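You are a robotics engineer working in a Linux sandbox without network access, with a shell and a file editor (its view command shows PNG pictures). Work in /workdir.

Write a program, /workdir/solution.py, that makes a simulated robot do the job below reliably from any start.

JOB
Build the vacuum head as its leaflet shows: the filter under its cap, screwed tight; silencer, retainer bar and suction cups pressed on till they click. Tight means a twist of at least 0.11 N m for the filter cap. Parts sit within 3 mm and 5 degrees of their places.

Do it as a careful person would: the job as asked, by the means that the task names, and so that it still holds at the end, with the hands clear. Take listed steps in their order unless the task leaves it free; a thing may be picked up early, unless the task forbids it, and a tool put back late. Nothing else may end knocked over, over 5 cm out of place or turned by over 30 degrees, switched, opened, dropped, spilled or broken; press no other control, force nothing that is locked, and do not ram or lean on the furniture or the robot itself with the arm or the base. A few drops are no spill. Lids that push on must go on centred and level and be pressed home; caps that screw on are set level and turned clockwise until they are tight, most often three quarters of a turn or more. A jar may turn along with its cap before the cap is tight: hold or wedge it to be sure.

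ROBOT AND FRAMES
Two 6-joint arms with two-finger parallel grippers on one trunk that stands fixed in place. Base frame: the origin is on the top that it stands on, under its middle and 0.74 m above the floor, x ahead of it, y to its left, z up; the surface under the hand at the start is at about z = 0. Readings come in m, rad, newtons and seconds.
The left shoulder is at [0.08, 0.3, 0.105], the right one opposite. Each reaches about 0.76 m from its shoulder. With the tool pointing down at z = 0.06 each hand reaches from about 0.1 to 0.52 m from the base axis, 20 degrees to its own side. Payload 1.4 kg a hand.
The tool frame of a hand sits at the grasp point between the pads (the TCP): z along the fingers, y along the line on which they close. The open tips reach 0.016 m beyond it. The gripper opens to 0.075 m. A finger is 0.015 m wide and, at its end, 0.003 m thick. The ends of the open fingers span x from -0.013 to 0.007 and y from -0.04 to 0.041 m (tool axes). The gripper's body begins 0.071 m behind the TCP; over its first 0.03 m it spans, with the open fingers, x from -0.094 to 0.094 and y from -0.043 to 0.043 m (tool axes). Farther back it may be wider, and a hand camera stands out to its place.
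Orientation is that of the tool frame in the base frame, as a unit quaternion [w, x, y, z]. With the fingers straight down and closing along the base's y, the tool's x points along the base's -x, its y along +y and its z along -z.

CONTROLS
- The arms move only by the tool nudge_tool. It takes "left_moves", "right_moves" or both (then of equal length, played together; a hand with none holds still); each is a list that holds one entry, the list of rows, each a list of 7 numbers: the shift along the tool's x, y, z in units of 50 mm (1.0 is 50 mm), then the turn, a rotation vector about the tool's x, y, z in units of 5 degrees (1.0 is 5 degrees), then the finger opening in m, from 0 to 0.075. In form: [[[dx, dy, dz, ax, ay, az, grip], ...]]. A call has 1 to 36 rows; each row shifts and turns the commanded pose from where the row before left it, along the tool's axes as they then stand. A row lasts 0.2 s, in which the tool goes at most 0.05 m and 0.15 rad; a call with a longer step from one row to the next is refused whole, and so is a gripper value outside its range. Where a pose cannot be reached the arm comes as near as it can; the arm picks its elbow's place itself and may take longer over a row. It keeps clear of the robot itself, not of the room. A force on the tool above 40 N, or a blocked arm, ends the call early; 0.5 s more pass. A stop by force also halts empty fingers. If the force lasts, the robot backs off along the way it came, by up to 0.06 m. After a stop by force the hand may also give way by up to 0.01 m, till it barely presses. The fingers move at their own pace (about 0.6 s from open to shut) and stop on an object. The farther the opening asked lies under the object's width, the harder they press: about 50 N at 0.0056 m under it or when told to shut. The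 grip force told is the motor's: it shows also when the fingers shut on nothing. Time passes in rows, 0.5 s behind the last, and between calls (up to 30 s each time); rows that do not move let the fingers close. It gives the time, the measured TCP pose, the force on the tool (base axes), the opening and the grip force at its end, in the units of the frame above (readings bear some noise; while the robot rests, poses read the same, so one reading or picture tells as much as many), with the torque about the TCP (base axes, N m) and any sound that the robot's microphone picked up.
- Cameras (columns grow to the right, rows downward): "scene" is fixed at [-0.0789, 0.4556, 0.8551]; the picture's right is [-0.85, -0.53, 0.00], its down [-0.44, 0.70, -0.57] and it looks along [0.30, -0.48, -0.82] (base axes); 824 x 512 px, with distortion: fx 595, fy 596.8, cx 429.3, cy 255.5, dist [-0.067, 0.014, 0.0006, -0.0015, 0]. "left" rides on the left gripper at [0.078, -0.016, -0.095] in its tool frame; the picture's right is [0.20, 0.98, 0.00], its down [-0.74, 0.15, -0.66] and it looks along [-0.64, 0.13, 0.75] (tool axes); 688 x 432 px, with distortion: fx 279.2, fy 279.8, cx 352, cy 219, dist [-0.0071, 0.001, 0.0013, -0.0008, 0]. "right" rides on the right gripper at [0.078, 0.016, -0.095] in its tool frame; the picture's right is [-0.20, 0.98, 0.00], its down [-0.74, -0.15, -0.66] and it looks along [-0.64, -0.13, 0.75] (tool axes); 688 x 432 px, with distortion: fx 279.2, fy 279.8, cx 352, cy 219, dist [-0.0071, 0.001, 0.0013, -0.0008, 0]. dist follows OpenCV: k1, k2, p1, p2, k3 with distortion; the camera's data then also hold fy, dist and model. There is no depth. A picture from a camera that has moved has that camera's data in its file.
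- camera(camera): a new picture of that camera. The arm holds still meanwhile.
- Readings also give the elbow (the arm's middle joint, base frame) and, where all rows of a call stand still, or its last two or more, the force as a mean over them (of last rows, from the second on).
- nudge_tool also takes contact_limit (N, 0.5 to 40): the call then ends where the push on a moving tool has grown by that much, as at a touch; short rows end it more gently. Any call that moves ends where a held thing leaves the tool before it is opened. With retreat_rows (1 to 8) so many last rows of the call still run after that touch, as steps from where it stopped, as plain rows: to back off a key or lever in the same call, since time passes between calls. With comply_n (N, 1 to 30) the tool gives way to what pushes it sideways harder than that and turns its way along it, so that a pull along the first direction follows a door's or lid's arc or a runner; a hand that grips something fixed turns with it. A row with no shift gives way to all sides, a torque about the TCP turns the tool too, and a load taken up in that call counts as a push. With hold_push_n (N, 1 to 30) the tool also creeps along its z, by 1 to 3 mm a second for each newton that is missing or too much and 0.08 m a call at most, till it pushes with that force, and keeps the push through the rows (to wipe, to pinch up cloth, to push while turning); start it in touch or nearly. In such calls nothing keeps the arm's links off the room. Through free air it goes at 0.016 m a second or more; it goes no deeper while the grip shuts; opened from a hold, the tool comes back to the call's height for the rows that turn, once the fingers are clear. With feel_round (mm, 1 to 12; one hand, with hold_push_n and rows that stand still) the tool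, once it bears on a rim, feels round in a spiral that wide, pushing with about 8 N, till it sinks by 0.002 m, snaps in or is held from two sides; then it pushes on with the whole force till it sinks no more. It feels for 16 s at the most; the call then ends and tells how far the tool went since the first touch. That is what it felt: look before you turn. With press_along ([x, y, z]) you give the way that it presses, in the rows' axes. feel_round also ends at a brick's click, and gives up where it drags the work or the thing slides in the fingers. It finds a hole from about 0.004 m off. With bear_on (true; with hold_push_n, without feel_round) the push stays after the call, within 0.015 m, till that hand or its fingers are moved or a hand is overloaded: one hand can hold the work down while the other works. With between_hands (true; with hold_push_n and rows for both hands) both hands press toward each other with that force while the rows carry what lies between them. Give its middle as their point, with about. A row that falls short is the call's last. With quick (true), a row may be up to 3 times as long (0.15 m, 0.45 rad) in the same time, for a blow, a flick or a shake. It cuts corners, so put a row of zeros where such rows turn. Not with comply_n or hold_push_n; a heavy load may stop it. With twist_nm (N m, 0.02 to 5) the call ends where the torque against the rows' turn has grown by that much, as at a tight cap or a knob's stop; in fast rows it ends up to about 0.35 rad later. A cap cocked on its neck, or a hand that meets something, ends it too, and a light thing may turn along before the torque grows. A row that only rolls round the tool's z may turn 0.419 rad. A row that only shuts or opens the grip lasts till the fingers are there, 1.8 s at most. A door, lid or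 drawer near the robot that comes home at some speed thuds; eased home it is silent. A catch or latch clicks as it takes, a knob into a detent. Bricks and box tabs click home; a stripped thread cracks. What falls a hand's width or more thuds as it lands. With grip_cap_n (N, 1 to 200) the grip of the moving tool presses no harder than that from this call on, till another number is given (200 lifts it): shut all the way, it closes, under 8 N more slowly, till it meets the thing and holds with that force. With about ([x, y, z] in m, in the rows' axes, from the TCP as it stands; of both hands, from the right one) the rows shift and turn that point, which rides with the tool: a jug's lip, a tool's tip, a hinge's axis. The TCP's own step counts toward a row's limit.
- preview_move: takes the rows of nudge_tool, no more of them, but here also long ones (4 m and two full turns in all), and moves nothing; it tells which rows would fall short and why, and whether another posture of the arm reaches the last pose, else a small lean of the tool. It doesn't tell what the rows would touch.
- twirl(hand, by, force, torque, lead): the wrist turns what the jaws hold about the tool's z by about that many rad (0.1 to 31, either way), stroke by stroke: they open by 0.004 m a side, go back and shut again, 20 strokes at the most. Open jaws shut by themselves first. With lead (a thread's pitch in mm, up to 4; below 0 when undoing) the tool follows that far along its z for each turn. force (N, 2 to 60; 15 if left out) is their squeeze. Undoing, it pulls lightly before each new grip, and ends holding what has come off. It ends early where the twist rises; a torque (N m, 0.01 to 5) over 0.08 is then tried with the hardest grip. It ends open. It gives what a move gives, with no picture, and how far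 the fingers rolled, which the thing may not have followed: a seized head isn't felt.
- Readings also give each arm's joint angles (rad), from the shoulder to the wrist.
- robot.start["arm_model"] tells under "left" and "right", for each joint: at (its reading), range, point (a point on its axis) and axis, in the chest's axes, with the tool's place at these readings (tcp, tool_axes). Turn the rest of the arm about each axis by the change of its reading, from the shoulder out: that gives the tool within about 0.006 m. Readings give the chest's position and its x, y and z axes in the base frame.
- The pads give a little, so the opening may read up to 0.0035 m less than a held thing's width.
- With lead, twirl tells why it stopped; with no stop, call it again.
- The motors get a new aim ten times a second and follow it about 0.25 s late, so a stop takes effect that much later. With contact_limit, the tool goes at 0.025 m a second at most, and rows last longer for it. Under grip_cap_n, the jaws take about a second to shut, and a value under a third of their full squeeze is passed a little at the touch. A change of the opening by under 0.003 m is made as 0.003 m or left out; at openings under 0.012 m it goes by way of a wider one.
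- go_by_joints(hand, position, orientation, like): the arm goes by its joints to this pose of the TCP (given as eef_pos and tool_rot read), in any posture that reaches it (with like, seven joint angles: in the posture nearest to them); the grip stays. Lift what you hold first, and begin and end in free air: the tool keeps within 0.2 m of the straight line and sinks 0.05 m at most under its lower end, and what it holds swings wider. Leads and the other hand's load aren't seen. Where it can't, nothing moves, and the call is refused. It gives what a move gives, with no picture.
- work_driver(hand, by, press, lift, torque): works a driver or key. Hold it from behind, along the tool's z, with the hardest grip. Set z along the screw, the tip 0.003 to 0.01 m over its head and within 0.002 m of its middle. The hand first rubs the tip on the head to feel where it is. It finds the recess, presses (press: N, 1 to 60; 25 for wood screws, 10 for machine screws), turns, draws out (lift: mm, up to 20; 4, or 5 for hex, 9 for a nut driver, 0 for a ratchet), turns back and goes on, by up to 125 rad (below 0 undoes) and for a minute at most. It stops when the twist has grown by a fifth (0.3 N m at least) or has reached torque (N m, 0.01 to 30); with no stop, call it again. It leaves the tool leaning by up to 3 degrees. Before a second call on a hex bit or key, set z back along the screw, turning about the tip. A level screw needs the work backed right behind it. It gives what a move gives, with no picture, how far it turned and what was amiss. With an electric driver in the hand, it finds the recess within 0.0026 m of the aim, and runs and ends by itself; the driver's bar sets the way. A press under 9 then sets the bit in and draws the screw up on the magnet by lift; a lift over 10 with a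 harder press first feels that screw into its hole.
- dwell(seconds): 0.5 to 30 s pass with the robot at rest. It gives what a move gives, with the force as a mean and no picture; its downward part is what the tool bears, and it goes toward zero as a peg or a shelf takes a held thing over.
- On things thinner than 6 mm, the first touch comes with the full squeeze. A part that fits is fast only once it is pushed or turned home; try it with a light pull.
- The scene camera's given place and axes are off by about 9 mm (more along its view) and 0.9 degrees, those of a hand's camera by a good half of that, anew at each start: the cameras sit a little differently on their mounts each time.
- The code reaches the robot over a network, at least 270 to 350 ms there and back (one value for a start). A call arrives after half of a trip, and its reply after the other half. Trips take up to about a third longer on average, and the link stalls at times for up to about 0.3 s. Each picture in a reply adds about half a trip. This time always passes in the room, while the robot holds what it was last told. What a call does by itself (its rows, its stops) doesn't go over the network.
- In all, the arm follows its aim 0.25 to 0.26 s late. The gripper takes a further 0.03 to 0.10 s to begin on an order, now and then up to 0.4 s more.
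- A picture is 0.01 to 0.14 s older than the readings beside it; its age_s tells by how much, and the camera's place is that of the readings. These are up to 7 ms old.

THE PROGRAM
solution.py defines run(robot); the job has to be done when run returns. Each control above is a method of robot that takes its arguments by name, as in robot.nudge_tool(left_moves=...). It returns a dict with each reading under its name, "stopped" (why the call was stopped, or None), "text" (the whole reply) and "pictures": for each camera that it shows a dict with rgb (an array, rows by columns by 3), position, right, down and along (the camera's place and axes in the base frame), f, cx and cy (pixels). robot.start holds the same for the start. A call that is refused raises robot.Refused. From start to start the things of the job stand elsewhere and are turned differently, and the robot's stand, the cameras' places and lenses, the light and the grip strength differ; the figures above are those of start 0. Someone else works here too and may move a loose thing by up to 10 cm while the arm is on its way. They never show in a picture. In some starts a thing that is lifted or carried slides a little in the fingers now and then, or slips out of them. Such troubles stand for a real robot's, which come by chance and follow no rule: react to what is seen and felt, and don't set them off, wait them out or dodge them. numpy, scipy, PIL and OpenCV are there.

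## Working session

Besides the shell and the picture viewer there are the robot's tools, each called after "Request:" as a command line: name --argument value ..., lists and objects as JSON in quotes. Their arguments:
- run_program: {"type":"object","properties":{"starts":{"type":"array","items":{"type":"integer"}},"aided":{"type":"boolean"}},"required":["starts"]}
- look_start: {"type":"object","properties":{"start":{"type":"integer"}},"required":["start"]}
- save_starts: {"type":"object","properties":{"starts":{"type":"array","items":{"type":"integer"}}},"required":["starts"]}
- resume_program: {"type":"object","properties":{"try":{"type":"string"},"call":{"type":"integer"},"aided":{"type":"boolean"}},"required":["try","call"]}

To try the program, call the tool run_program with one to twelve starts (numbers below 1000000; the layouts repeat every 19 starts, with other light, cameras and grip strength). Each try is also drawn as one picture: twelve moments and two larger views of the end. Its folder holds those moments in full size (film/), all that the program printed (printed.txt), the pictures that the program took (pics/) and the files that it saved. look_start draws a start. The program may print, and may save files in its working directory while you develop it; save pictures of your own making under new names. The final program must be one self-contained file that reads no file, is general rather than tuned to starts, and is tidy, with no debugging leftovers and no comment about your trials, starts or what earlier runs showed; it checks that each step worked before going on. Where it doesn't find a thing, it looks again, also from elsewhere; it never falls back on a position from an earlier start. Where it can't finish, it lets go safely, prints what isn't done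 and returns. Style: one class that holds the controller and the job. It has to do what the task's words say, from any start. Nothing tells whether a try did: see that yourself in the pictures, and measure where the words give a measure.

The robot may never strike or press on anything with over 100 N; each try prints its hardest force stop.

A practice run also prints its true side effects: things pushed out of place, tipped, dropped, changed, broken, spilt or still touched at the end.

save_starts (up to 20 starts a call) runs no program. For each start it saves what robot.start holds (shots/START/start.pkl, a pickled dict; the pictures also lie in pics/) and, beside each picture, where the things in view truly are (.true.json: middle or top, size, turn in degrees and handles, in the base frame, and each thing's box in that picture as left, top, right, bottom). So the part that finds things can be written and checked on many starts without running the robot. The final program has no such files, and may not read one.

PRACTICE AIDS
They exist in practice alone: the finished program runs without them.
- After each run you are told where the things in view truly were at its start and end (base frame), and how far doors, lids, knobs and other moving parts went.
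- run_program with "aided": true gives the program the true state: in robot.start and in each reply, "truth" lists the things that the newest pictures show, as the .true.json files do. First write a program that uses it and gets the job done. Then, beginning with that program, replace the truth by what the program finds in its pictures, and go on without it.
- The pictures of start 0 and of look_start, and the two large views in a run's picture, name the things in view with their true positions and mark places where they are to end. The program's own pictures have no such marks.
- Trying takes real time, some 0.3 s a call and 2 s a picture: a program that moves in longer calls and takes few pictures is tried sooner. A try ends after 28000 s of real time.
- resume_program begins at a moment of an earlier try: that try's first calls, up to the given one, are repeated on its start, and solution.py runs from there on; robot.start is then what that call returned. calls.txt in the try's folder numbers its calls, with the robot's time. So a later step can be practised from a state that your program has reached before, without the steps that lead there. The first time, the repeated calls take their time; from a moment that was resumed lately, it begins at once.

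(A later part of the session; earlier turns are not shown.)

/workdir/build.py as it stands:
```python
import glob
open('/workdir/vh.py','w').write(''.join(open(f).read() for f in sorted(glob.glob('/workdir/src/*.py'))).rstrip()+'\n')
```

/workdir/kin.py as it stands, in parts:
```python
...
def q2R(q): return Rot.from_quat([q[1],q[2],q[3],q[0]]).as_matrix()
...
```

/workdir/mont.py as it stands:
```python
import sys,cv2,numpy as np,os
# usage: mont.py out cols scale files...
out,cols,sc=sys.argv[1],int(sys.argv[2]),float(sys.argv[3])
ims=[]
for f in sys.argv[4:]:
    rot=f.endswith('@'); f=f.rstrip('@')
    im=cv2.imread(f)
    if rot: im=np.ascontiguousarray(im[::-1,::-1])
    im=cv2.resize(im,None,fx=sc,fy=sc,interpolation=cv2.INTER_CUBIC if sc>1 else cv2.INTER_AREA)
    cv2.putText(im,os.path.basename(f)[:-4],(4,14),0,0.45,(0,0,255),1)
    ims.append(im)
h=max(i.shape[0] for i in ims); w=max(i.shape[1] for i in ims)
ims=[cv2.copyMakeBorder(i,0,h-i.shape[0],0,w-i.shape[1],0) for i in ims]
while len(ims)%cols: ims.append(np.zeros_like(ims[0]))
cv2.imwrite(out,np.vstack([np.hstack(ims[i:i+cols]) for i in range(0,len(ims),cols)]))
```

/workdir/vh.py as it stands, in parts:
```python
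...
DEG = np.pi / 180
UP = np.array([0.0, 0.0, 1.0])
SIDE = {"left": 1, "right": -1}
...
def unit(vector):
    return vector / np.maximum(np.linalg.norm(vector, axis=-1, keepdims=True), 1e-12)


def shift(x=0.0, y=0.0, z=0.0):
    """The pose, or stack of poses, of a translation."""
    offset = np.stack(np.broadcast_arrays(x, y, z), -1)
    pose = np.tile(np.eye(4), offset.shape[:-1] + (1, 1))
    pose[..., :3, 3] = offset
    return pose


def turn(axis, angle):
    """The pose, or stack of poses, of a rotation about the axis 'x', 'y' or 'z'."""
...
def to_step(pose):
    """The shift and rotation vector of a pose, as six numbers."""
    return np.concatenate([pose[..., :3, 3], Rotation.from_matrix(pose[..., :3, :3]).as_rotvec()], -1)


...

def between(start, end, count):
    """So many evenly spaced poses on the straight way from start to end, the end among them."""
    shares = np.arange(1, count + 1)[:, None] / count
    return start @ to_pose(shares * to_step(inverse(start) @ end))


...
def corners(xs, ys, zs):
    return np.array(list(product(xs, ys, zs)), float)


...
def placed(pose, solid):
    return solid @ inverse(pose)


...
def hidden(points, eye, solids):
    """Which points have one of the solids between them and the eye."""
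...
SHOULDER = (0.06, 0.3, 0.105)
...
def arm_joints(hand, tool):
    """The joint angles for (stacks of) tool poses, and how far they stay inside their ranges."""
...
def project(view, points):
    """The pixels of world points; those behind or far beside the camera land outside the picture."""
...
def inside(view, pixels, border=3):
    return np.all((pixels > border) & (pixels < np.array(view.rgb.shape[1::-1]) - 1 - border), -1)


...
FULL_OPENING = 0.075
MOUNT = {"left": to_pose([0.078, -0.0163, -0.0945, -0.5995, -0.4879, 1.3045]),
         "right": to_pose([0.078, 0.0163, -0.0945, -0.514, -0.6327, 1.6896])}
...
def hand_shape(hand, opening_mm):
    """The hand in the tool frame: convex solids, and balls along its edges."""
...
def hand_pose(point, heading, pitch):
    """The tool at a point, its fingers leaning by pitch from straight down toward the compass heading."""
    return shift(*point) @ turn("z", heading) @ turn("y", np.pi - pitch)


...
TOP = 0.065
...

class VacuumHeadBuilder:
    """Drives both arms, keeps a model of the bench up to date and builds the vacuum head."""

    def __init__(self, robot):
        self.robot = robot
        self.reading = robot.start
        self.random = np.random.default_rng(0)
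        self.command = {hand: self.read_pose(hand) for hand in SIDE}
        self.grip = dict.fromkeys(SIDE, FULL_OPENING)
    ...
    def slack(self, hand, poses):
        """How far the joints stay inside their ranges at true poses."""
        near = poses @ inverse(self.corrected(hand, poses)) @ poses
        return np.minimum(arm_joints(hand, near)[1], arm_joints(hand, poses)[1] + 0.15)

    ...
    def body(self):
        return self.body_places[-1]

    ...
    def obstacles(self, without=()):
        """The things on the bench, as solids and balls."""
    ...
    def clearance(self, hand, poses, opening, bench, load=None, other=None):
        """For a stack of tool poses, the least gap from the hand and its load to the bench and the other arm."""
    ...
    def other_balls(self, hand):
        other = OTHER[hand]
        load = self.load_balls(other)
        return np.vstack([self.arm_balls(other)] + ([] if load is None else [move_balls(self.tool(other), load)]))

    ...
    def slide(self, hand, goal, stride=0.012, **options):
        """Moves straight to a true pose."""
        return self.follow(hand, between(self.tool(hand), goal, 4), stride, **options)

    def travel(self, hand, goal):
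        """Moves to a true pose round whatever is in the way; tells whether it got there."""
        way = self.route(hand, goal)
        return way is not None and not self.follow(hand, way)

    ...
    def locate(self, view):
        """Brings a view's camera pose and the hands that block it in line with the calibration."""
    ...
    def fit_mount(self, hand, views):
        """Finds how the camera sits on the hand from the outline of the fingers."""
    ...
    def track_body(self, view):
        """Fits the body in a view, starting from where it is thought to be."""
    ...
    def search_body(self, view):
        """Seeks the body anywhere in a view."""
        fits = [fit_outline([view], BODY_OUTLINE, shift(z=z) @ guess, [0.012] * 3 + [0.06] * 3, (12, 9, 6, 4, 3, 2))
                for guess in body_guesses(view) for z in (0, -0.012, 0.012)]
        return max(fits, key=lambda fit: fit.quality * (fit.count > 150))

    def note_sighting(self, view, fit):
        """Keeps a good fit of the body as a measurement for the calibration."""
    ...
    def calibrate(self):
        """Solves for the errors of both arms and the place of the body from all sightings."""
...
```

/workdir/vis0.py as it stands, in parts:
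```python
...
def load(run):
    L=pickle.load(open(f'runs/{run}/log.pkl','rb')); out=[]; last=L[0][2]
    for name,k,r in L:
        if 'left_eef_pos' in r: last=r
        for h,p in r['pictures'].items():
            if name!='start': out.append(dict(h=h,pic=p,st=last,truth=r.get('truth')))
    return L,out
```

View /workdir/start0/pics/000_scene.png

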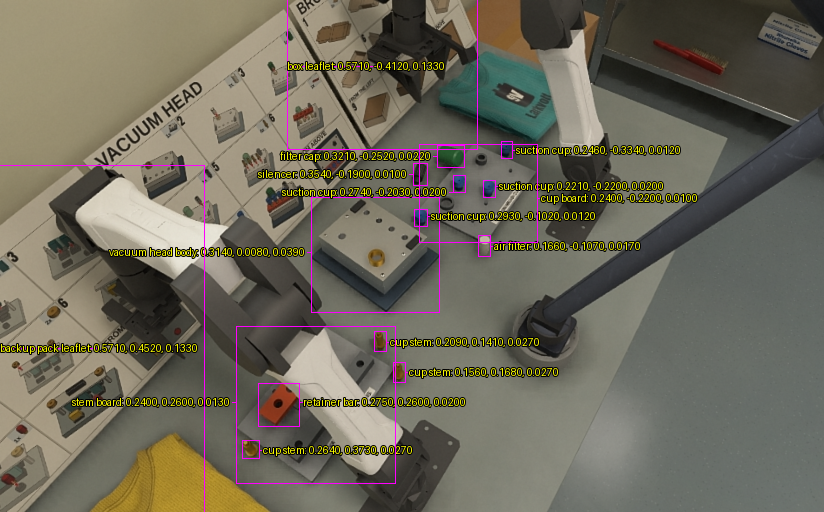

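```bash
cd /workdir; cat kin.py | head -60; cat vis0.py; ls runs; head -30 survey.txt; python3 -c "
import json
d=json.load(open('shots/0/pics/'+sorted([f for f in __import__('os').listdir('shots/0/pics') if f.endswith('true.json') and 'scene' in f])[0]))
print(json.dumps(d)[:3000])"
```

```text
import numpy as np, pickle
from scipy.spatial.transform import Rotation as Rot
def rv(v): return Rot.from_rotvec(v).as_matrix()
def q2R(q): return Rot.from_quat([q[1],q[2],q[3],q[0]]).as_matrix()
def R2q(R):
    q=Rot.from_matrix(R).as_quat(); return [float(q[3]),float(q[0]),float(q[1]),float(q[2])]
DOWN=np.diag([-1.,1,-1])
def rot(axis,a):
    x,y,z=axis; c,s=np.cos(a),np.sin(a); C=1-c
    return np.array([[c+x*x*C,x*y*C-z*s,x*z*C+y*s],[y*x*C+z*s,c+y*y*C,y*z*C-x*s],[z*x*C-y*s,z*y*C+x*s,c+z*z*C]])
class Arm:
    IDX=[0,1,3,4,5,6]
    def __init__(s,m,chest):
        I=s.IDX
        s.at=np.array(m['at'])[I]; s.lim=np.array(m['range'])[I]
        s.pt=np.array(m['point'])[I]+chest; ax=np.array(m['axis'])[I]; s.ax=ax/np.linalg.norm(ax,axis=1)[:,None]
        s.tcp=np.array(m['tcp'])+chest; s.R=np.array(m['tool_axes']).T
    def fk(s,q,jac=False):
        R=np.eye(3); t=np.zeros(3); P=[];A=[]
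        for i in range(6):
            P.append(R@s.pt[i]+t); A.append(R@s.ax[i])
            r=rot(s.ax[i],q[i]-s.at[i]); t=t+R@(s.pt[i]-r@s.pt[i]); R=R@r
        p=R@s.tcp+t; Rt=R@s.R
        if not jac: return p,Rt
        P=np.array(P);A=np.array(A)
        return p,Rt,np.vstack([np.cross(A,p-P).T,A.T]),P
    def ik(s,p,R,q0=None):
        q=np.array(s.at if q0 is None else q0,float)
        for it in range(40):
            pp,RR,J,_=s.fk(q,True)
            e=np.r_[p-pp,Rot.from_matrix(R@RR.T).as_rotvec()]
            if np.abs(e).max()<1e-5: break
            d=np.linalg.solve(J.T@J+1e-5*np.eye(6),J.T@e); q=q+d*min(1,0.5/np.abs(d).max())
        return q,np.abs(e).max(),np.minimum(q-s.lim[:,0],s.lim[:,1]-q)
def ori(yaw,pitch,roll=0):
    return rot([0,0,1],np.radians(yaw))@rot([0,1,0],-np.radians(pitch))@DOWN@rot([0,0,1],np.radians(roll))
if __name__=='__main__':
    np.set_printoptions(precision=3,suppress=True,linewidth=200)
    st=pickle.load(open('shots/0/start.pkl','rb'))
    a=Arm(st['arm_model']['right'],np.array(st['chest position']))
    print(a.fk(np.array([0.3, 0.112, 1.237, 1.278, 1.627, 0.105])))
    for p,y,pi in [([0.44,-0.03,0.24],20,25),([0.46,-0.09,0.26],10,25),([0.44,0.05,0.18],20,25),([0.3,0,0.15],40,0),([0.3,0,0.12],40,-25)]:
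        print(p,a.ik(np.array(p),ori(y,pi)))
    # max z for tool pitch by radius
    for pitch in [-45,-30,-15,0,15,30,45,60,90]:
        out=[]
        for r in np.arange(0.1,0.66,0.05):
            zs=[]
            for z in np.arange(0.0,0.45,0.01):
                q,e,m=a.ik(np.array([0.06+r,-0.3,z]),ori(0,pitch))
                if e<1e-3 and m.min()>0.0: zs.append(z)
            out.append('%2d:%2d-%2d'%(r*100+.5,min(zs)*100,max(zs)*100) if zs else '%2d:  -  '%(r*100+.5))
        print('%3d'%pitch,' '.join(out))
import numpy as np, cv2, pickle
from kin import *
np.set_printoptions(precision=4,suppress=True,linewidth=200)
class Cam:
    def __init__(s,pic):
        s.rgb=pic['rgb']; s.p=np.array(pic['position'],float)
        R=np.array([pic['right'],pic['down'],pic['along']],float).T
        u,_,v=np.linalg.svd(R); s.R=u@v
        s.f=np.array([pic['f'],pic.get('fy',pic['f'])]); s.c=np.array([pic['cx'],pic['cy']]); s.d=np.array(pic.get('dist',[0]*5),float)
    def pix(s,Xc):
        x=Xc[...,0]/Xc[...,2]; y=Xc[...,1]/Xc[...,2]; r=x*x+y*y; k1,k2,p1,p2,k3=s.d
        g=1+r*(k1+r*(k2+r*k3))
        return np.stack([x*g+2*p1*x*y+p2*(r+2*x*x),y*g+p1*(r+2*y*y)+2*p2*x*y],-1)*s.f+s.c
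    def proj(s,X): return s.pix((np.asarray(X)-s.p)@s.R)
    def ray(s,uv):
        uv=np.asarray(uv,float); K=np.array([[s.f[0],0,s.c[0]],[0,s.f[1],s.c[1]],[0,0,1]])
        n=cv2.undistortPoints(uv.reshape(-1,1,2),K,s.d).reshape(uv.shape)
        return np.concatenate([n,np.ones(n.shape[:-1]+(1,))],-1)@s.R.T
    def onz(s,uv,z):
        d=s.ray(uv); return s.p+d*((z-s.p[2])/d[...,2])[...,None]
def load(run):
    L=pickle.load(open(f'runs/{run}/log.pkl','rb')); out=[]; last=L[0][2]
    for name,k,r in L:
        if 'left_eef_pos' in r: last=r
        for h,p in r['pictures'].items():
            if name!='start': out.append(dict(h=h,pic=p,st=last,truth=r.get('truth')))
    return L,out
002_start1
003_start0
004_start0
004_start8
005_start0
== 0 [-0.0789  0.4556  0.8551] 595.0
  filter (166,-107,17 y59 t0) | board (240,-220,10 y-90 t0) | stem (156,168,27 y-162 t0) (264,373,27 y-146 t0) (209,141,27 y53 t0) | cap (321,-252,22 y-3 t73) | bar (275,260,20 y-90 t0) | silencer (354,-190,10 y-161 t90) | board (240,260,13 y-90 t0) | cup (246,-334,12 y97 t0) (293,-102,12 y-73 t0) (221,-220,20 y-141 t0) (274,-203,20 y91 t0) | body (314,8,39 y-6 t0)
== 1 [ 0.022  -0.3276  0.9056] 557.3
  filter (336,-70,25 y27 t0) | board (287,-169,10 y-90 t0) | stem (291,451,8 y-12 t90) (411,381,8 y68 t96) (376,229,27 y-148 t0) (284,260,35 y-145 t0) | cap (351,-124,25 y-163 t90) | bar (325,310,20 y-90 t0) | silencer (304,-28,10 y45 t90) | board (290,310,13 y-90 t0) | cup (306,-129,20 y-74 t0) (298,-187,20 y-32 t0) (382,-260,12 y-137 t0) | body (330,77,39 y88 t0)
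== 2 [-0.0826  0.399   0.8287] 662.0
  filter (288,-142,25 y60 t0) | board (282,-225,10 y-85 t0) | stem (260,119,8 y-3 t96) (200,156,27 y12 t0) (307,162,35 y63 t0) (344,363,27 y179 t0) | cap (270,-219,25 y-151 t90) | bar (335,254,20 y-90 t0) | silencer (348,-269,18 y-143 t90) | board (300,254,13 y-90 t0) | cup (372,-209,12 y-24 t0) (226,-100,12 y-180 t0) (386,-163,12 y-78 t180) (267,-272,20 y161 t0) | body (344,24,39 y167 t0)
== 3 [-0.3121 -0.4252  0.6234] 662.0
  filter (209,-156,25 y-80 t0) | stem (328,248,27 y167 t0) (309,476,27 y147 t0) (337,327,8 y115 t96) (242,264,35 y-29 t0) | cap (354,-198,17 y26 t90) | bar (250,355,20 y-89 t0) | silencer (346,-86,10 y20 t90) | board (215,355,13 y-89 t0) | cup (271,-32,20 y28 t0) (271,-98,20 y-3 t0) (301,-142,20 y125 t0) (149,-27,12 y-75 t0) | body (263,135,39 y173 t0)
== 4 [-0.1658 -0.439   0.7628] 587.4
  filter (356,-335,17 y-51 t0) | board (290,-220,10 y-90 t0) | stem (366,278,27 y-96 t0) (257,298,37 y90 t0) (257,250,37 y90 t0) (257,202,37 y90 t0) | cap (341,-197,25 y160 t90) | bar (320,274,20 y-90 t0) | silencer (305,-85,10 y-86 t90) | board (285,274,13 y-90 t0) | cup (296,-195,20 y96 t0) (225,-102,12 y32 t0) (306,-334,12 y-98 t0) (264,-309,20 y-92 t0) | body (305,37,39 y135 t0)
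== 5 [-0.0881 -0.4629  0.7318] 544.8
  filter (280,-31,25 y-116 t0) | stem (329,478,27 y21 t0) (216,241,27 y99 t0) (326,240,27 y88 t0) (323,389,25 y91 t58) | cap (353,-253,16 y-66 t90) | bar (345,364,20 y-99 t0) | silencer (279,-275,10 y84 t90) | board (309,368,13 y-97 t0) | cup (337,-2,12 y-58 t0) (207,-6,12 y44 t0) (380,-49,12 y168 t0) (279,-147,20 y1 t0) | body (314,120,39 y-84 t0)
== 6 [-0.0784  0.6497  1.1667] 662.0
  filter (346,-159,25 y90 t0) | board (290,-220,10 y-90 t0) | stem (326,379,27 y101 t0) (283,297,35 y16 t0) (371,257,27 y165 t0) | cap (260,-259,24 y90 t90) | bar (325,260,20 y-90 t0) | silencer (322,-81,10 y-38 t90) | board (290,260,13 y-90 t0) | cup (287,-155,20 y-168 t0) (231,-127,20 y-105 t0) (359,-329,12 y-4 t0) (380,-205,12 y59 t0) | body (266,51,39 y-16 t0)
== 7 [-0.1853  0.4224  0.7555] 591.8
  filter (256,-201,17 y20 t0) | board (290,-320,10 y-90 t0) | stem (365,104,27 y26 t0) (210,56,27 y-76 t0) (280,173,35 y-50 t0) | cap (395,-331,21 y10 t180) | bar (314,167,20 y-86 t0) | silencer (347,-262,18 y-176 t90) | board (279,165,13 y-86 t0) | cup (302,-199,12 y-56 t0) (372,-410,12 y-94 t0) (314,-328,20 y8 t0) (257,-280,20 y-39 t0) | body (266,-74,39 y-96 t0)
== 8 [-0.049  -0.0478  0.9806] 588.4
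  filter (283,-87,9 y180 t90) | board (290,-220,10 y-90 t0) | stem (382,366,27 y13 t0) (347,169,27 y148 t0) (368,214,27 y-77 t0) (283,183,35 y-12 t0) | cap (391,-232,21 y-14 t180) | bar (336,264,20 y-110 t0) | silencer (386,-201,10 y124 t90) | board (303,276,13 y-110 t0) | cup (263,-280,20 y17 t0) (335,-337,12 y-3 t0) (262,-244,20 y90 t0) (286,-337,12 y-179 t0) | body (373,18,39 y-71 t0)
== 9 [-0.1628  0.5857  1.1998] 662.0
  filter (371,-107,17 y161 t0) | board (290,-220,10 y-90 t0) | stem (354,282,27 y-141 t0) (303,376,27 y-2 t0) (357,236,27 y-68 t0) (335,353,35 y25 t0) | cap (387,-250,16 y-80 t90) | bar (314,254,20 y-88 t0) | silencer (339,-336,10 y-95 t90) | board (279,252,13 y-88 t0) | cup (293,-192,20 y113 t0) (310,-94,10 y-111 t89) (259,-341,12 y77 t0) (403,-151,12 y119 t180) | body (353,9,39 y172 t0)
== 10 [-0.1886  0.7125  1.1209] 662.0
  filter (378,-321,17 y113 t0) | board (290,-220,10 y-90 t0) | stem (198,167,27 y-159 t0) (327,345,20 y56 t66) (351,137,8 y-126 t96) (295,397,8 y-12 t96) | cap (418,-245,17 y-16 t90) | bar (320,258,20 y-96 t0) | silencer (216,-101,10 y82 t90) | board (285,262,13 y-96 t0) | cup (323,-219,20 y41 t0) (278,-144,20 y-148 t0) (266,-310,20 y-117 t0) (361,-80,12 y-137 t180) | body (346,15,39 y-18 t0)
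== 11 [ 0.0747 -0.0535  1.0215] 662.0
  filter (255,-205,25 y-26 t0) | board (290,-170,10 y-90 t0) | stem (305,336,26 y-104 t57) (358,206,27 y84 t0) (261,288,37 y85 t0) (318,214,35 y117 t0) | cap (322,-170,29 y90 t0) | bar (327,305,20 y-97 t0) | silencer (343,-317,10 y121 t90) | board (291,309,13 y-95 t0) | cup (373,-215,12 y150 t0) (380,-79,12 y15 t0) (442,-291,12 y82 t0) (262,-242,20 y90 t0) | body (369,54,39 y14 t0)
== 12 [-0.1415  0.4079  0.7965] 662.0
  filter (276,-297,25 y90 t0) | board (240,-320,10 y-90 t0) | stem (243,176,37 y57 t0) (171,50,8 y139 t96) | cap (335,-334,16 y13 t90) | bar (310,161,20 y-126 t0) | silencer (345,-244,10 y-13 t90) | board (279,181,13 y-123 t0) | cup (203,-201,12 y67 t0) (228,-441,12 y80 t0) (246,-222,20 y87 t0) (208,-332,20 y111 t0) | body (232,-91,39 y0 t0)
== 13 [-0.0669  0.7672  1.0606] 662.0
  filter (280,-291,25 y74 t0) | board (240,-270,10 y-90 t0) | stem (182,97,27 y93 t0) (293,259,27 y-42 t0) (270,317,35 y29 t0) | cap (149,-161,17 y86 t90) | bar (244,223,20 y-99 t0) | silencer (309,-385,10 y30 t90) | board (210,229,13 y-99 t0) | cup (206,-180,20 y126 t0) (328,-209,12 y77 t0) (307,-151,12 y101 t0) (239,-304,20 y-160 t0) | body (205,-27,39 y86 t0)
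== 14 [-0.1003  0.7523  1.0106] 662.0
  filter (375,-405,17 y145 t0) | board (290,-320,10 y-90 t0) | stem (380,188,27 y30 t0) (325,253,35 y-146 t0) (274,269,27 y-7 t0) | cap (270,-375,25 y55 t90) | bar (337,154,20 y-93 t0) | silencer (399,-188,10 y-159 t90) | board (302,156,13 y-93 t0) | cup (351,-345,20 y89 t0) (318,-203,12 y-89 t0) (279,-278,20 y27 t0) (287,-442,12 y57 t0) | body (360,-68,39 y10 t0)
{"time_s": 0.0, "things": [{"name": "vacuum head body", "centre": [0.314, 0.008, 0.039], "size": [0.17, 0.14, 0.077], "yaw": -6.0, "tilt": 0, "foot_top_z": [0.0, 0.077], "box": [311, 197, 439, 312]}, {"name": "cup stem", "centre": [0.156, 0.168, 0.027], "size": [0.017, 0.017, 0.053], "yaw": -162.0, "tilt": 0, "foot_top_z": [0.0, 0.053], "box": [393, 362, 405, 382]}, {"name": "cup stem", "centre": [0.264, 0.373, 0.027], "size": [0.017, 0.017, 0.053], "yaw": -146.0, "tilt": 0, "foot_top_z": [0.0, 0.053], "box": [242, 440, 259, 458]}, {"name": "cup stem", "centre": [0.209, 0.141, 0.027], "size": [0.017, 0.017, 0.053], "yaw": 53.0, "tilt": 0, "foot_top_z": [0.0, 0.053], "box": [374, 331, 386, 351]}, {"name": "air filter", "centre": [0.166, -0.107, 0.017], "size": [0.018, 0.018, 0.034], "yaw": 59.0, "tilt": 0, "foot_top_z": [0.0, 0.034], "box": [478, 235, 490, 256]}, {"name": "retainer bar", "centre": [0.275, 0.26, 0.02], "size": [0.134, 0.032, 0.011], "yaw": -90.0, "tilt": 0, "foot_top_z": [0.014, 0.025], "box": [258, 383, 299, 426]}, {"name": "suction cup", "centre": [0.246, -0.334, 0.012], "size": [0.021, 0.021, 0.024], "yaw": 97.0, "tilt": 0, "foot_top_z": [0.0, 0.024], "box": [501, 141, 512, 158]}, {"name": "suction cup", "centre": [0.293, -0.102, 0.012], "size": [0.021, 0.021, 0.024], "yaw": -73.0, "tilt": 0, "foot_top_z": [0.0, 0.024], "box": [414, 209, 427, 226]}, {"name":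 "suction cup", "centre": [0.221, -0.22, 0.02], "size": [0.021, 0.021, 0.024], "yaw": -141.0, "tilt": 0, "foot_top_z": [0.008, 0.032], "box": [483, 180, 495, 197]}, {"name": "suction cup", "centre": [0.274, -0.203, 0.02], "size": [0.021, 0.021, 0.024], "yaw": 91.0, "tilt": 0, "foot_top_z": [0.008, 0.032], "box": [453, 175, 465, 192]}, {"name": "filter cap", "centre": [0.321, -0.252, 0.022], "size": [0.034, 0.034, 0.041], "yaw": -3.0, "tilt": 73, "foot_top_z": [0.0, 0.045], "box": [437, 145, 464, 167]}, {"name": "silencer", "centre": [0.354, -0.19, 0.01], "size": [0.02, 0.02, 0.045], "yaw": -161.0, "tilt": 90, "foot_top_z": [-0.002, 0.022], "box": [413, 163, 427, 185]}, {"name": "stem board", "centre": [0.24, 0.26, 0.013], "size": [0.2, 0.14, 0.026], "yaw": -90.0, "tilt": 0, "foot_top_z": [0.0, 0.026], "box": [236, 326, 395, 483]}, {"name": "box leaflet", "centre": [0.571, -0.412, 0.133], "size": [0.42, 0.193, 0.265], "yaw": -90.0, "tilt": 0, "foot_top_z": [0.0, 0.265], "box": [287, -21, 477, 149]}, {"name": "cup board", "centre": [0.24, -0.22, 0.01], "size": [0.2, 0.14, 0.02], "yaw": -90.0, "tilt": 0, "foot_top_z": [0.0, 0.02], "box": [419, 144, 537, 242]}, {"name": "backup pack leaflet", "centre": [0.571, 0.452, 0.133], "size": [0.42, 0.193, 0.265], "yaw": -90.0, "tilt": 0, "foot_top_z": [0.0, 0.265], "box": [-8, 165, 204, 530]}]}
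```

```bash
cd /workdir; cat > src/n_survey.py <<'EOF'
    def look_from(self, hand, pose):
        """Takes a picture from a pose and keeps it; None if there is no way there."""
        if not self.travel(hand, pose):
            return None
        self.views.append(self.photograph(hand))
        return self.views[-1]

    def park(self, hand):
        return self.travel(hand, hand_pose((0.22, 0.42 * SIDE[hand], 0.17), 0.4 * SIDE[hand], 10 * DEG))

    def sight_body(self, view):
        """Uses a view for the calibration if the body shows well in it."""
        return self.note_sighting(view, self.track_body(view))

    def find_body(self, views):
        """Finds the body in the views and calibrates with all of them that show it."""
        fit = max((self.search_body(view) for view in views), key=lambda fit: fit.quality * min(fit.count, 300))
        if fit.quality < 0.65 or fit.count < 150:
            return False
        self.body_places.append(level(fit.pose, 0.0))
        for _ in range(3):
            views = [view for view in views if not self.sight_body(view)]
            if self.sightings:
                self.calibrate()
        return True

    def circle_body(self, hand):
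        """Looks at the body with many postures of the arm, which shows the errors of its joints."""
        centre = self.body[:3, 3] + TOP * UP
        bearing = np.arctan2(centre[1] - SHOULDER[1] * SIDE[hand], centre[0] - SHOULDER[0])
        for pitch, swing, roll, distance in CIRCLING:
            aim = hand_pose(centre, bearing + swing * DEG, pitch * DEG) @ turn("z", roll * DEG)
            poses = np.array([aim @ shift(x, y, -distance - back) for back in (0, 0.02, -0.02)
                              for x, y in ((0.03, 0), (0.06, 0), (0.03, 0.04), (0.03, -0.04), (0.0, 0))])
            gaps = self.clearance(hand, poses, FULL_OPENING, self.obstacles(), other=self.other_balls(hand))
            poses = poses[(self.slack(hand, poses) > 0.03) & (gaps > 0.025) & (poses[:, 2, 3] > 0.11)]
            view = self.look_from(hand, poses[0]) if len(poses) else None
            if view is not None and self.sight_body(view):
                self.calibrate()

    def survey(self):
        """Looks over the whole bench with both hands and calibrates them."""
        self.leaflets = np.array([[-0.85, 0.0, 0.53, 0.85 * 0.42]])
        for hand in SIDE:
            self.slide(hand, hand_pose((0.34, 0.3 * SIDE[hand], 0.15), 0.0, 5 * DEG), 0.03)
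        for hand, side in SIDE.items():
            views = [self.look_from(hand, hand_pose((x, y * side, z), heading * side * DEG, pitch * DEG))
                     for x, y, z, heading, pitch in SURVEY]
            self.fit_mount(hand, [view for view in views if view is not None])
            self.park(hand)
        for view in self.views:
            self.locate(view)
        if not self.find_body(self.views):
            return False
        for hand in SIDE:
            self.circle_body(hand)
            self.park(hand)
        return True

EOF
python3 - <<'EOF'
import re
p='/workdir/src/a_geom.py'; s=open(p).read()
s=s.replace('''def between(start''','''def level(pose, height):
    """The upright pose at that height with the place and heading of this one."""
    return shift(*pose[:2, 3], height) @ turn("z", np.arctan2(pose[1, 0], pose[0, 0]))


def between(start''')
open(p,'w').write(s)
p='/workdir/src/m_ctrl.py'; s=open(p).read()
s=s.replace('''class VacuumHeadBuilder:''','''SURVEY = [(0.33, 0.27, 0.15, 0, 3), (0.31, 0.19, 0.15, 65, 0), (0.2, 0.22, 0.15, 55, 0), (0.24, 0.39, 0.16, 5, -3),
          (0.24, 0.27, 0.16, 0, -3), (0.33, 0.33, 0.15, -80, 0), (0.34, 0.15, 0.16, -85, 10),
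          (0.28, 0.14, 0.16, -50, 8), (0.2, 0.17, 0.16, -15, 0), (0.17, 0.2, 0.15, -100, 0)]  # x, y, z, heading, pitch
CIRCLING = [(15, 0, -90, 0.08), (35, 25, -45, 0.09), (55, 0, 0, 0.1), (35, -25, 45, 0.09), (15, 0, 90, 0.08),
            (20, 0, 0, 0.07), (45, 30, 0, 0.1), (45, -30, 0, 0.1)]  # pitch, swing, roll, distance


class VacuumHeadBuilder:''')
open(p,'w').write(s)
EOF
cat > dev.py <<'EOF'
"""development helpers: logging wrapper around robot"""
import numpy as np, pickle, time, os, sys, traceback
from kin import *
np.set_printoptions(precision=4,suppress=True,linewidth=200)
_out=open('out.txt','a') if os.getcwd().startswith('/workdir/runs') else None
def say(*a): print(*a,file=_out,flush=True)
class Log:
    def __init__(s,robot,calls=0):
        s.r=robot; s.log=[('start',{},s.strip(robot.start))]; s.start=robot.start; s.Refused=robot.Refused; s.last=dict(robot.start); s.calls=calls; s.truth=robot.start.get('truth')
    def strip(s,r):
        r=dict(r); r['pictures']={}
        return r
    def __getattr__(s,name):
        f=getattr(s.r,name)
        def call(**k):
            s.calls+=1
            r=f(**k); s.log.append((name,k,s.strip(r)))
            if 'left_eef_pos' in r: s.last=r
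            if r.get('truth'): s.truth=r['truth']
            return r
        return call
    def save(s): pickle.dump(s.log,open('log.pkl','wb'))
def pose(r,h): return np.array(r[h+'_eef_pos']),q2R(r[h+'_tool_rot'])
EOF
cat > solution.py <<'EOF'
import sys; sys.path.insert(0,'/workdir')
from dev import *
from vh import *
import vh
class Dev(VacuumHeadBuilder):
    def photograph(s,hand):
        reply=s.robot.r.camera; raw={}
        v=super().photograph(hand); v.truth=s.robot.truth; v.call=s.robot.calls
        return v
    def dump(s,name):
        d={k:v for k,v in vars(s).items() if k!='robot'}; d['calls']=s.robot.calls
        d['reading']={k:v for k,v in s.reading.items() if k!='pictures'}
        d['views']=[Record(**{**vars(v),'rgb':v.rgb.astype(np.float16)}) for v in s.views]
        pickle.dump(d,open(name+'.pkl','wb'))
def run(robot):
    robot=Log(robot); b=Dev(robot); t0=time.time()
    try:
        ok=b.survey()
        say('ok',ok,'views',len(b.views),'sight',[sum(s.hand==h for s in b.sightings) for h in SIDE],'t',robot.last['time'],time.time()-t0,time.process_time())
        say(to_step(b.body)); say(b.errors)
    except Exception: say(traceback.format_exc())
    b.dump('survey'); robot.save()
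EOF
python3 build.py; python3 -c "import vh"
```

```text
(no output)
```

Request:
run_program --starts '[0]' --aided true

```text
start 0: the program ran to its end; ended at 72 s after 44 calls; force stops 0; side effects: none; picture: runs/006_start0/film.png
truly, at the start (base frame, m): vacuum head body middle [0.314, 0.008, 0.039], turned -6.0 degrees; cup stem middle [0.156, 0.168, 0.027], turned -162.0 degrees; cup stem middle [0.264, 0.373, 0.027], turned -146.0 degrees; cup stem middle [0.209, 0.141, 0.027], turned 53.0 degrees; air filter middle [0.166, -0.107, 0.017], turned 59.0 degrees; retainer bar middle [0.275, 0.26, 0.02], turned -90.0 degrees; suction cup middle [0.246, -0.334, 0.012], turned 97.0 degrees; suction cup middle [0.293, -0.102, 0.012], turned -73.0 degrees; suction cup middle [0.221, -0.22, 0.02], turned -141.0 degrees; suction cup middle [0.274, -0.203, 0.02], turned 91.0 degrees; filter cap middle [0.321, -0.252, 0.022], turned -3.0 degrees; silencer middle [0.354, -0.19, 0.01], turned -161.0 degrees; stem board middle [0.24, 0.26, 0.013], turned -90.0 degrees; box leaflet middle [0.571, -0.412, 0.133], turned -90.0 degrees; cup board middle [0.24, -0.22, 0.01], turned -90.0 degrees; backup pack leaflet middle [0.571, 0.452, 0.133], turned -90.0 degrees
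truly, at the end (base frame, m): vacuum head body middle [0.314, 0.008, 0.039], turned -6.0 degrees; cup stem middle [0.156, 0.168, 0.027], turned -162.0 degrees; cup stem middle [0.264, 0.373, 0.027], turned -146.0 degrees; cup stem middle [0.33, 0.185, 0.027], turned 172.0 degrees; cup stem middle [0.209, 0.141, 0.027], turned 53.0 degrees; air filter middle [0.166, -0.107, 0.017], turned 59.0 degrees; retainer bar middle [0.275, 0.26, 0.02], turned -90.0 degrees; suction cup middle [0.246, -0.334, 0.012], turned 97.0 degrees; suction cup middle [0.293, -0.102, 0.012], turned -73.0 degrees; suction cup middle [0.221, -0.22, 0.02], turned -141.0 degrees; suction cup middle [0.274, -0.203, 0.02], turned 91.0 degrees; filter cap middle [0.321, -0.252, 0.022], turned -3.0 degrees; silencer middle [0.354, -0.19, 0.01], turned -161.0 degrees; yellow t-shirt middle [0.265, 0.519, 0.011], its own corners (two of the hem, then the upper outer ends) [[0.385, 0.543, 0.013], [0.383, 0.478, 0.009], [0.297, 0.449, 0.009], [0.298, 0.592, 0.011]], the middle of its top edge [0.39, 0.522, 0.008], 27% lying open; teal t-shirt middle [0.315, -0.481, 0.011], its own corners (two of the hem, then the upper outer ends) [[0.435, -0.457, 0.013], [0.433, -0.522, 0.009], [0.347, -0.551, 0.009], [0.348, -0.408, 0.011]], the middle of its top edge [0.44, -0.478, 0.008], 28% lying open; stem board middle [0.24, 0.26, 0.013], turned -90.0 degrees
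```

```bash
cd /workdir; cat runs/006_start0/out.txt; cat runs/006_start0/calls.txt | cut -c1-150 | head -50; ls -la runs/006_start0
```

```text
ok False views 20 sight [0, 0] t 72.0 83.16344118118286 13.412115987
Traceback (most recent call last):
  File "solution.py", line 20, in run
    say(to_step(b.body)); say(b.errors)
                ^^^^^^
  File "/workdir/vh.py", line 570, in body
    return self.body_places[-1]
           ~~~~~~~~~~~~~~~~^^^^
IndexError: list index out of range

1 1.5 s nudge_tool
2 3.2 s nudge_tool
3 4.5 s nudge_tool
4 4.8 s camera
5 7.8 s nudge_tool
6 8.2 s camera
7 10.2 s nudge_tool
8 10.6 s camera
9 13.2 s nudge_tool
10 13.6 s camera
11 15.6 s nudge_tool
12 16.0 s camera
13 19.8 s nudge_tool
14 20.2 s camera
15 22.6 s nudge_tool
16 23.0 s camera
17 25.4 s nudge_tool
18 25.8 s camera
19 28.2 s nudge_tool
20 28.6 s camera
21 32.2 s nudge_tool
22 32.6 s camera
23 37.5 s nudge_tool
24 38.8 s nudge_tool
25 39.1 s camera
26 42.2 s nudge_tool
27 42.5 s camera
28 44.6 s nudge_tool
29 44.9 s camera
30 47.6 s nudge_tool
31 47.9 s camera
32 50.0 s nudge_tool
33 50.4 s camera
34 54.2 s nudge_tool
35 54.5 s camera
36 57.0 s nudge_tool
37 57.3 s camera
38 59.8 s nudge_tool
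39 60.1 s camera
40 62.6 s nudge_tool
41 62.9 s camera
42 66.6 s nudge_tool
43 66.9 s camera
44 72.0 s nudge_tool
total 36728
drwxr-xr-x 4 agent agent     4096 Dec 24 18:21 .
drwxr-xr-x 8 agent agent     4096 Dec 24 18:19 ..
-rw-r--r-- 1 agent agent      829 Jan  1  1970 calls.txt
drwxr-xr-x 2 agent agent     4096 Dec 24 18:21 film
-rw-r--r-- 1 agent agent  1583954 Jan  1  1970 film.png
-rw-r--r-- 1 agent agent   180676 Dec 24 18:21 log.pkl
-rw-r--r-- 1 agent agent      349 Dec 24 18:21 out.txt
drwxr-xr-x 2 agent agent     4096 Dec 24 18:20 pics
-rw-r--r-- 1 agent agent        0 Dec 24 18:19 printed.txt
-rw-r--r-- 1 agent agent      983 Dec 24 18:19 solution.py
-rw-r--r-- 1 agent agent 35808824 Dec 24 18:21 survey.pkl
```

```bash
cd /workdir; ls runs/006_start0/pics | head -60 | tr '\n' ' '; python3 mont.py tmp/m.png 4 0.55 $(ls runs/006_start0/pics/*.png | grep -v 000_ | sed 's/$/@/')
```

```text
000_left.json 000_left.png 000_right.json 000_right.png 000_scene.json 000_scene.png 004_left.json 004_left.png 007_left.json 007_left.png 009_left.json 009_left.png 012_left.json 012_left.png 014_left.json 014_left.png 017_left.json 017_left.png 019_left.json 019_left.png 022_left.json 022_left.png 024_left.json 024_left.png 027_left.json 027_left.png 031_right.json 031_right.png 033_right.json 033_right.png 036_right.json 036_right.png 038_right.json 038_right.png 041_right.json 041_right.png 043_right.json 043_right.png 046_right.json 046_right.png 048_right.json 048_right.png 051_right.json 051_right.png 053_right.json 053_right.png 
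```

View /workdir/tmp/m.png

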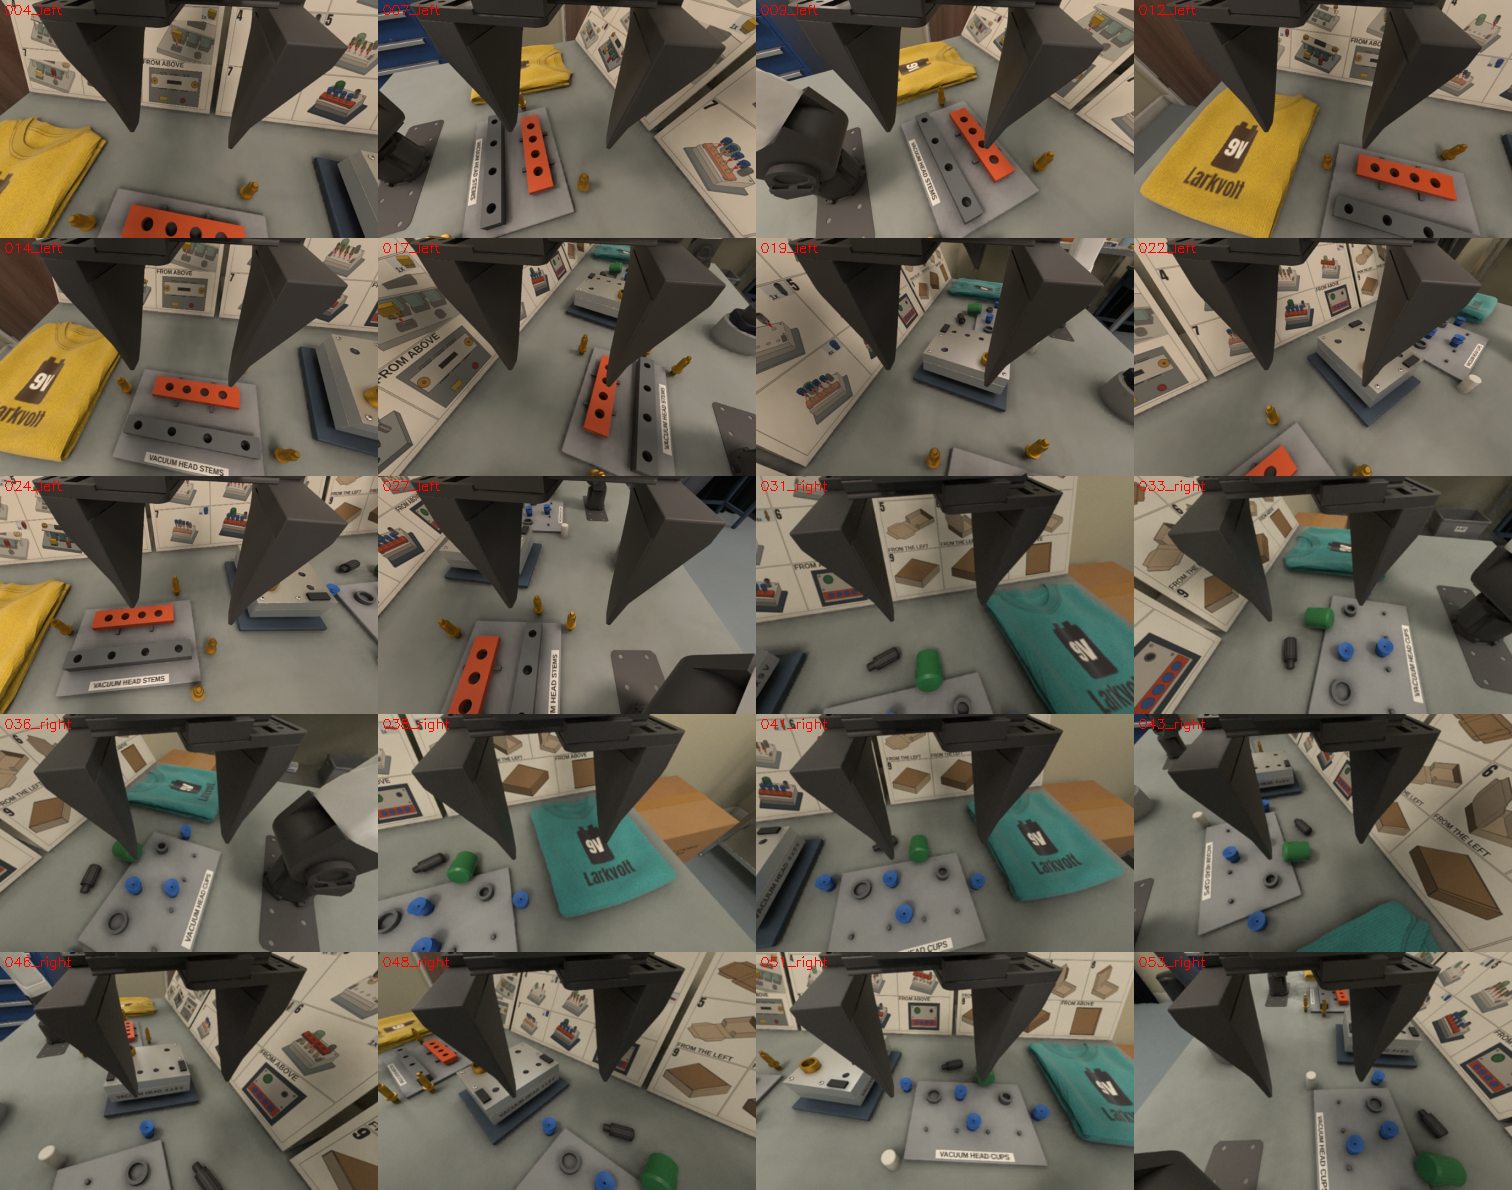

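```bash
cd /workdir; cat > t8.py <<'EOF'
from vh import *
import pickle
d=pickle.load(open('runs/006_start0/survey.pkl','rb')); v0=d['views'][0]
class R: start=d['reading']
b=VacuumHeadBuilder(R); b.leaflets=np.array([[-0.85,0,0.53,0.85*0.42]])
bench=b.obstacles()
pts=corners(np.arange(0.10,0.47,0.02),np.arange(-0.02,0.53,0.02),[0.02])
pts=pts[(np.hypot(pts[:,0]-0.06,pts[:,1]-0.3)>0.1)&(np.hypot(pts[:,0],pts[:,1])>0.1)]
hand='left'; C=[];S=[];D=[]
sol=hand_shape(hand,75).solids[:5]
for x,y,z,h,p in product(np.arange(0.14,0.40,0.03),np.arange(0.0,0.48,0.04),(0.14,0.17),range(-130,100,20),(-10,0,10,20)):
    T=hand_pose((x,y,z),h*DEG,p*DEG)
    if arm_joints(hand,T)[1]<0.06: continue
    C.append((x,y,z,h,p))
C=np.array(C); Ts=np.array([hand_pose(c[:3],c[3]*DEG,c[4]*DEG) for c in C])
g=b.clearance(hand,Ts,0.075,bench); C=C[g>0.035]; Ts=Ts[g>0.035]; print(len(C))
for T in Ts:
    v=Record(**{**vars(v0),'pose':T@MOUNT[hand]}); eye=v.pose[:3,3]
    ok=inside(v,project(v,pts),25)&~hidden(pts,eye,[placed(T,s)-[0,0,0,0.005] for s in sol])&(unit(eye-pts)[:,2]>0.68)
    S.append(ok); D.append(unit(eye-pts))
S=np.array(S); D=np.array(D)
def value(idx):
    n=S[idx].sum(0); 
    dd=np.einsum('anj,bnj->abn',D[idx],D[idx]); both=S[idx][:,None]&S[idx][None]
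    ang=np.where(both,np.arccos(np.clip(dd,-1,1)),0).max((0,1))
    return (np.array([0,1,1.6,1.9,2.0])[np.minimum(n,4)]+np.minimum(ang/0.5,1)).mean(),n
idx=[]
for k in range(10):
    idx.append(max(range(len(C)),key=lambda i:value(idx+[i])[0]))
for it in range(2):
  for k in range(10):
    rest=idx[:k]+idx[k+1:]; idx[k]=max(range(len(C)),key=lambda i:value(rest+[i])[0])
print(value(idx)[0]); print(C[idx].round(2).tolist()); n=value(idx)[1]
M=np.full((19,28),-1); M[((pts[:,0]-0.1)/0.02).round().astype(int),((pts[:,1]+0.02)/0.02).round().astype(int)]=n
for r in M[::-1,::-1]: print(''.join('.' if c<0 else str(c) for c in r))
EOF
time python3 t8.py
```

```text
4116
2.877685859636154
[[0.29, 0.28, 0.17, -130.0, -10.0], [0.26, 0.2, 0.17, 90.0, -10.0], [0.35, 0.44, 0.17, -90.0, -10.0], [0.29, 0.4, 0.17, 50.0, 10.0], [0.26, 0.04, 0.17, 70.0, -10.0], [0.26, 0.08, 0.17, -90.0, 10.0], [0.23, 0.44, 0.17, -90.0, -10.0], [0.32, 0.16, 0.17, -130.0, -10.0], [0.29, 0.36, 0.14, -50.0, -10.0], [0.32, 0.0, 0.17, 70.0, -10.0]]
2233343212232222222333333333
3333343222344422243334333333
3343343332444442244443333343
3444443333344443444444533343
4444444333434444544344443333
4444444333333445655333323333
3444444333333354544443333333
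3444444333444454544444444333
2344445445555564555434444443
2334445444433454455534444444
2333445444444454444444344444
2233345554445565554444444444
1233334555454555554334544444
1233334455554454443223444443
1233333335664444443333344443
1233433332442233443343334433
12233332.......3342433333333
11243333........333233333332
1122333.........3322232333.2
real	0m48.275s
user	0m48.156s
sys	0m0.151s
```

```bash
cd /workdir; python3 - <<'EOF'
import re
p='/workdir/src/m_ctrl.py'; s=open(p).read()
a=s.index('SURVEY = ['); b=s.index('CIRCLING')
s=s[:a]+'''SURVEY = [(0.33, 0.27, 0.15, 0, 3), (0.29, 0.40, 0.17, 50, 10), (0.26, 0.20, 0.17, 90, -10), (0.32, 0.0, 0.17, 70, -10),
          (0.26, 0.04, 0.17, 70, -10), (0.26, 0.08, 0.17, -90, 10), (0.32, 0.16, 0.17, -130, -10),
          (0.29, 0.28, 0.17, -130, -10), (0.29, 0.36, 0.14, -50, -10), (0.35, 0.44, 0.17, -90, -10),
          (0.23, 0.44, 0.17, -90, -10)]  # x, y, z, heading, pitch
'''+s[b:]
open(p,'w').write(s)
EOF
python3 build.py
```

```text
(no output)
```

Request:
run_program --starts '[0,12]' --aided true

```text
start 0: the program ran to its end; ended at 162 s after 82 calls; force stops 0; side effects: none; picture: runs/007_start0/film.png
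truly, at the start (base frame, m): vacuum head body middle [0.314, 0.008, 0.039], turned -6.0 degrees; cup stem middle [0.156, 0.168, 0.027], turned -162.0 degrees; cup stem middle [0.264, 0.373, 0.027], turned -146.0 degrees; cup stem middle [0.209, 0.141, 0.027], turned 53.0 degrees; air filter middle [0.166, -0.107, 0.017], turned 59.0 degrees; retainer bar middle [0.275, 0.26, 0.02], turned -90.0 degrees; suction cup middle [0.246, -0.334, 0.012], turned 97.0 degrees; suction cup middle [0.293, -0.102, 0.012], turned -73.0 degrees; suction cup middle [0.221, -0.22, 0.02], turned -141.0 degrees; suction cup middle [0.274, -0.203, 0.02], turned 91.0 degrees; filter cap middle [0.321, -0.252, 0.022], turned -3.0 degrees; silencer middle [0.354, -0.19, 0.01], turned -161.0 degrees; stem board middle [0.24, 0.26, 0.013], turned -90.0 degrees; box leaflet middle [0.571, -0.412, 0.133], turned -90.0 degrees; cup board middle [0.24, -0.22, 0.01], turned -90.0 degrees; backup pack leaflet middle [0.571, 0.452, 0.133], turned -90.0 degrees
truly, at the end (base frame, m): vacuum head body middle [0.314, 0.008, 0.039], turned -6.0 degrees; cup stem middle [0.264, 0.373, 0.027], turned -146.0 degrees; cup stem middle [0.33, 0.185, 0.027], turned 172.0 degrees; air filter middle [0.166, -0.107, 0.017], turned 59.0 degrees; retainer bar middle [0.275, 0.26, 0.02], turned -90.0 degrees; suction cup middle [0.246, -0.334, 0.012], turned 97.0 degrees; suction cup middle [0.293, -0.102, 0.012], turned -73.0 degrees; suction cup middle [0.221, -0.22, 0.02], turned -141.0 degrees; suction cup middle [0.274, -0.203, 0.02], turned 91.0 degrees; filter cap middle [0.321, -0.252, 0.022], turned -3.0 degrees; silencer middle [0.354, -0.19, 0.01], turned -161.0 degrees; yellow t-shirt middle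 [0.265, 0.519, 0.011], its own corners (two of the hem, then the upper outer ends) [[0.385, 0.543, 0.013], [0.383, 0.478, 0.009], [0.297, 0.449, 0.009], [0.298, 0.592, 0.011]], the middle of its top edge [0.39, 0.522, 0.008], 27% lying open; teal t-shirt middle [0.315, -0.481, 0.011], its own corners (two of the hem, then the upper outer ends) [[0.435, -0.457, 0.013], [0.433, -0.522, 0.009], [0.347, -0.551, 0.009], [0.348, -0.408, 0.011]], the middle of its top edge [0.44, -0.478, 0.008], 28% lying open; stem board middle [0.24, 0.26, 0.013], turned -90.0 degrees; cup board middle [0.24, -0.22, 0.01], turned -90.0 degrees; backup pack leaflet middle [0.571, 0.452, 0.133], turned -90.0 degrees

start 12: the program ran to its end; ended at 153 s after 76 calls; force stops 0; side effects: none; picture: runs/007_start12/film.png
truly, at the start (base frame, m): vacuum head body middle [0.232, -0.091, 0.039], turned 0.0 degrees; cup stem middle [0.243, 0.176, 0.037], turned 57.0 degrees; cup stem middle [0.171, 0.05, 0.008], turned 139.0 degrees; air filter middle [0.276, -0.297, 0.025], turned 90.0 degrees; retainer bar middle [0.31, 0.161, 0.02], turned -126.0 degrees; suction cup middle [0.203, -0.201, 0.012], turned 67.0 degrees; suction cup middle [0.228, -0.441, 0.012], turned 80.0 degrees; suction cup middle [0.246, -0.222, 0.02], turned 87.0 degrees; suction cup middle [0.208, -0.332, 0.02], turned 111.0 degrees; filter cap middle [0.335, -0.334, 0.016], turned 13.0 degrees; silencer middle [0.345, -0.244, 0.01], turned -13.0 degrees; backup pack leaflet middle [0.571, 0.352, 0.133], turned -90.0 degrees; cup board middle [0.24, -0.32, 0.01], turned -90.0 degrees; stem board middle [0.279, 0.181, 0.013], turned -123.0 degrees; yellow t-shirt middle [0.265, 0.419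, 0.011], its own corners (two of the hem, then the upper outer ends) [[0.385, 0.443, 0.013], [0.383, 0.378, 0.009], [0.297, 0.349, 0.009], [0.298, 0.492, 0.011]], the middle of its top edge [0.39, 0.422, 0.008], 27% lying open; box leaflet middle [0.571, -0.512, 0.133], turned -90.0 degrees
truly, at the end (base frame, m): vacuum head body middle [0.232, -0.091, 0.039], turned 0.0 degrees; cup stem middle [0.171, 0.05, 0.008], turned 139.0 degrees; air filter middle [0.276, -0.297, 0.025], turned 90.0 degrees; suction cup middle [0.203, -0.201, 0.012], turned 67.0 degrees; suction cup middle [0.228, -0.441, 0.012], turned 80.0 degrees; suction cup middle [0.246, -0.222, 0.02], turned 87.0 degrees; suction cup middle [0.208, -0.332, 0.02], turned 111.0 degrees; filter cap middle [0.335, -0.334, 0.016], turned 13.0 degrees; silencer middle [0.345, -0.244, 0.01], turned -13.0 degrees; yellow t-shirt middle [0.265, 0.419, 0.011], its own corners (two of the hem, then the upper outer ends) [[0.385, 0.443, 0.013], [0.383, 0.378, 0.009], [0.297, 0.349, 0.009], [0.298, 0.492, 0.011]], the middle of its top edge [0.39, 0.422, 0.008], 27% lying open; cup board middle [0.24, -0.32, 0.01], turned -90.0 degrees; teal t-shirt middle [0.315, -0.581, 0.011], its own corners (two of the hem, then the upper outer ends) [[0.435, -0.557, 0.013], [0.433, -0.622, 0.009], [0.347, -0.651, 0.009], [0.348, -0.508, 0.011]], the middle of its top edge [0.44, -0.578, 0.008], 28% lying open; stem board middle [0.279, 0.181, 0.013], turned -123.0 degrees; backup pack leaflet middle [0.571, 0.352, 0.133], turned -90.0 degrees; box leaflet middle [0.571, -0.512, 0.133], turned -90.0 degrees
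```

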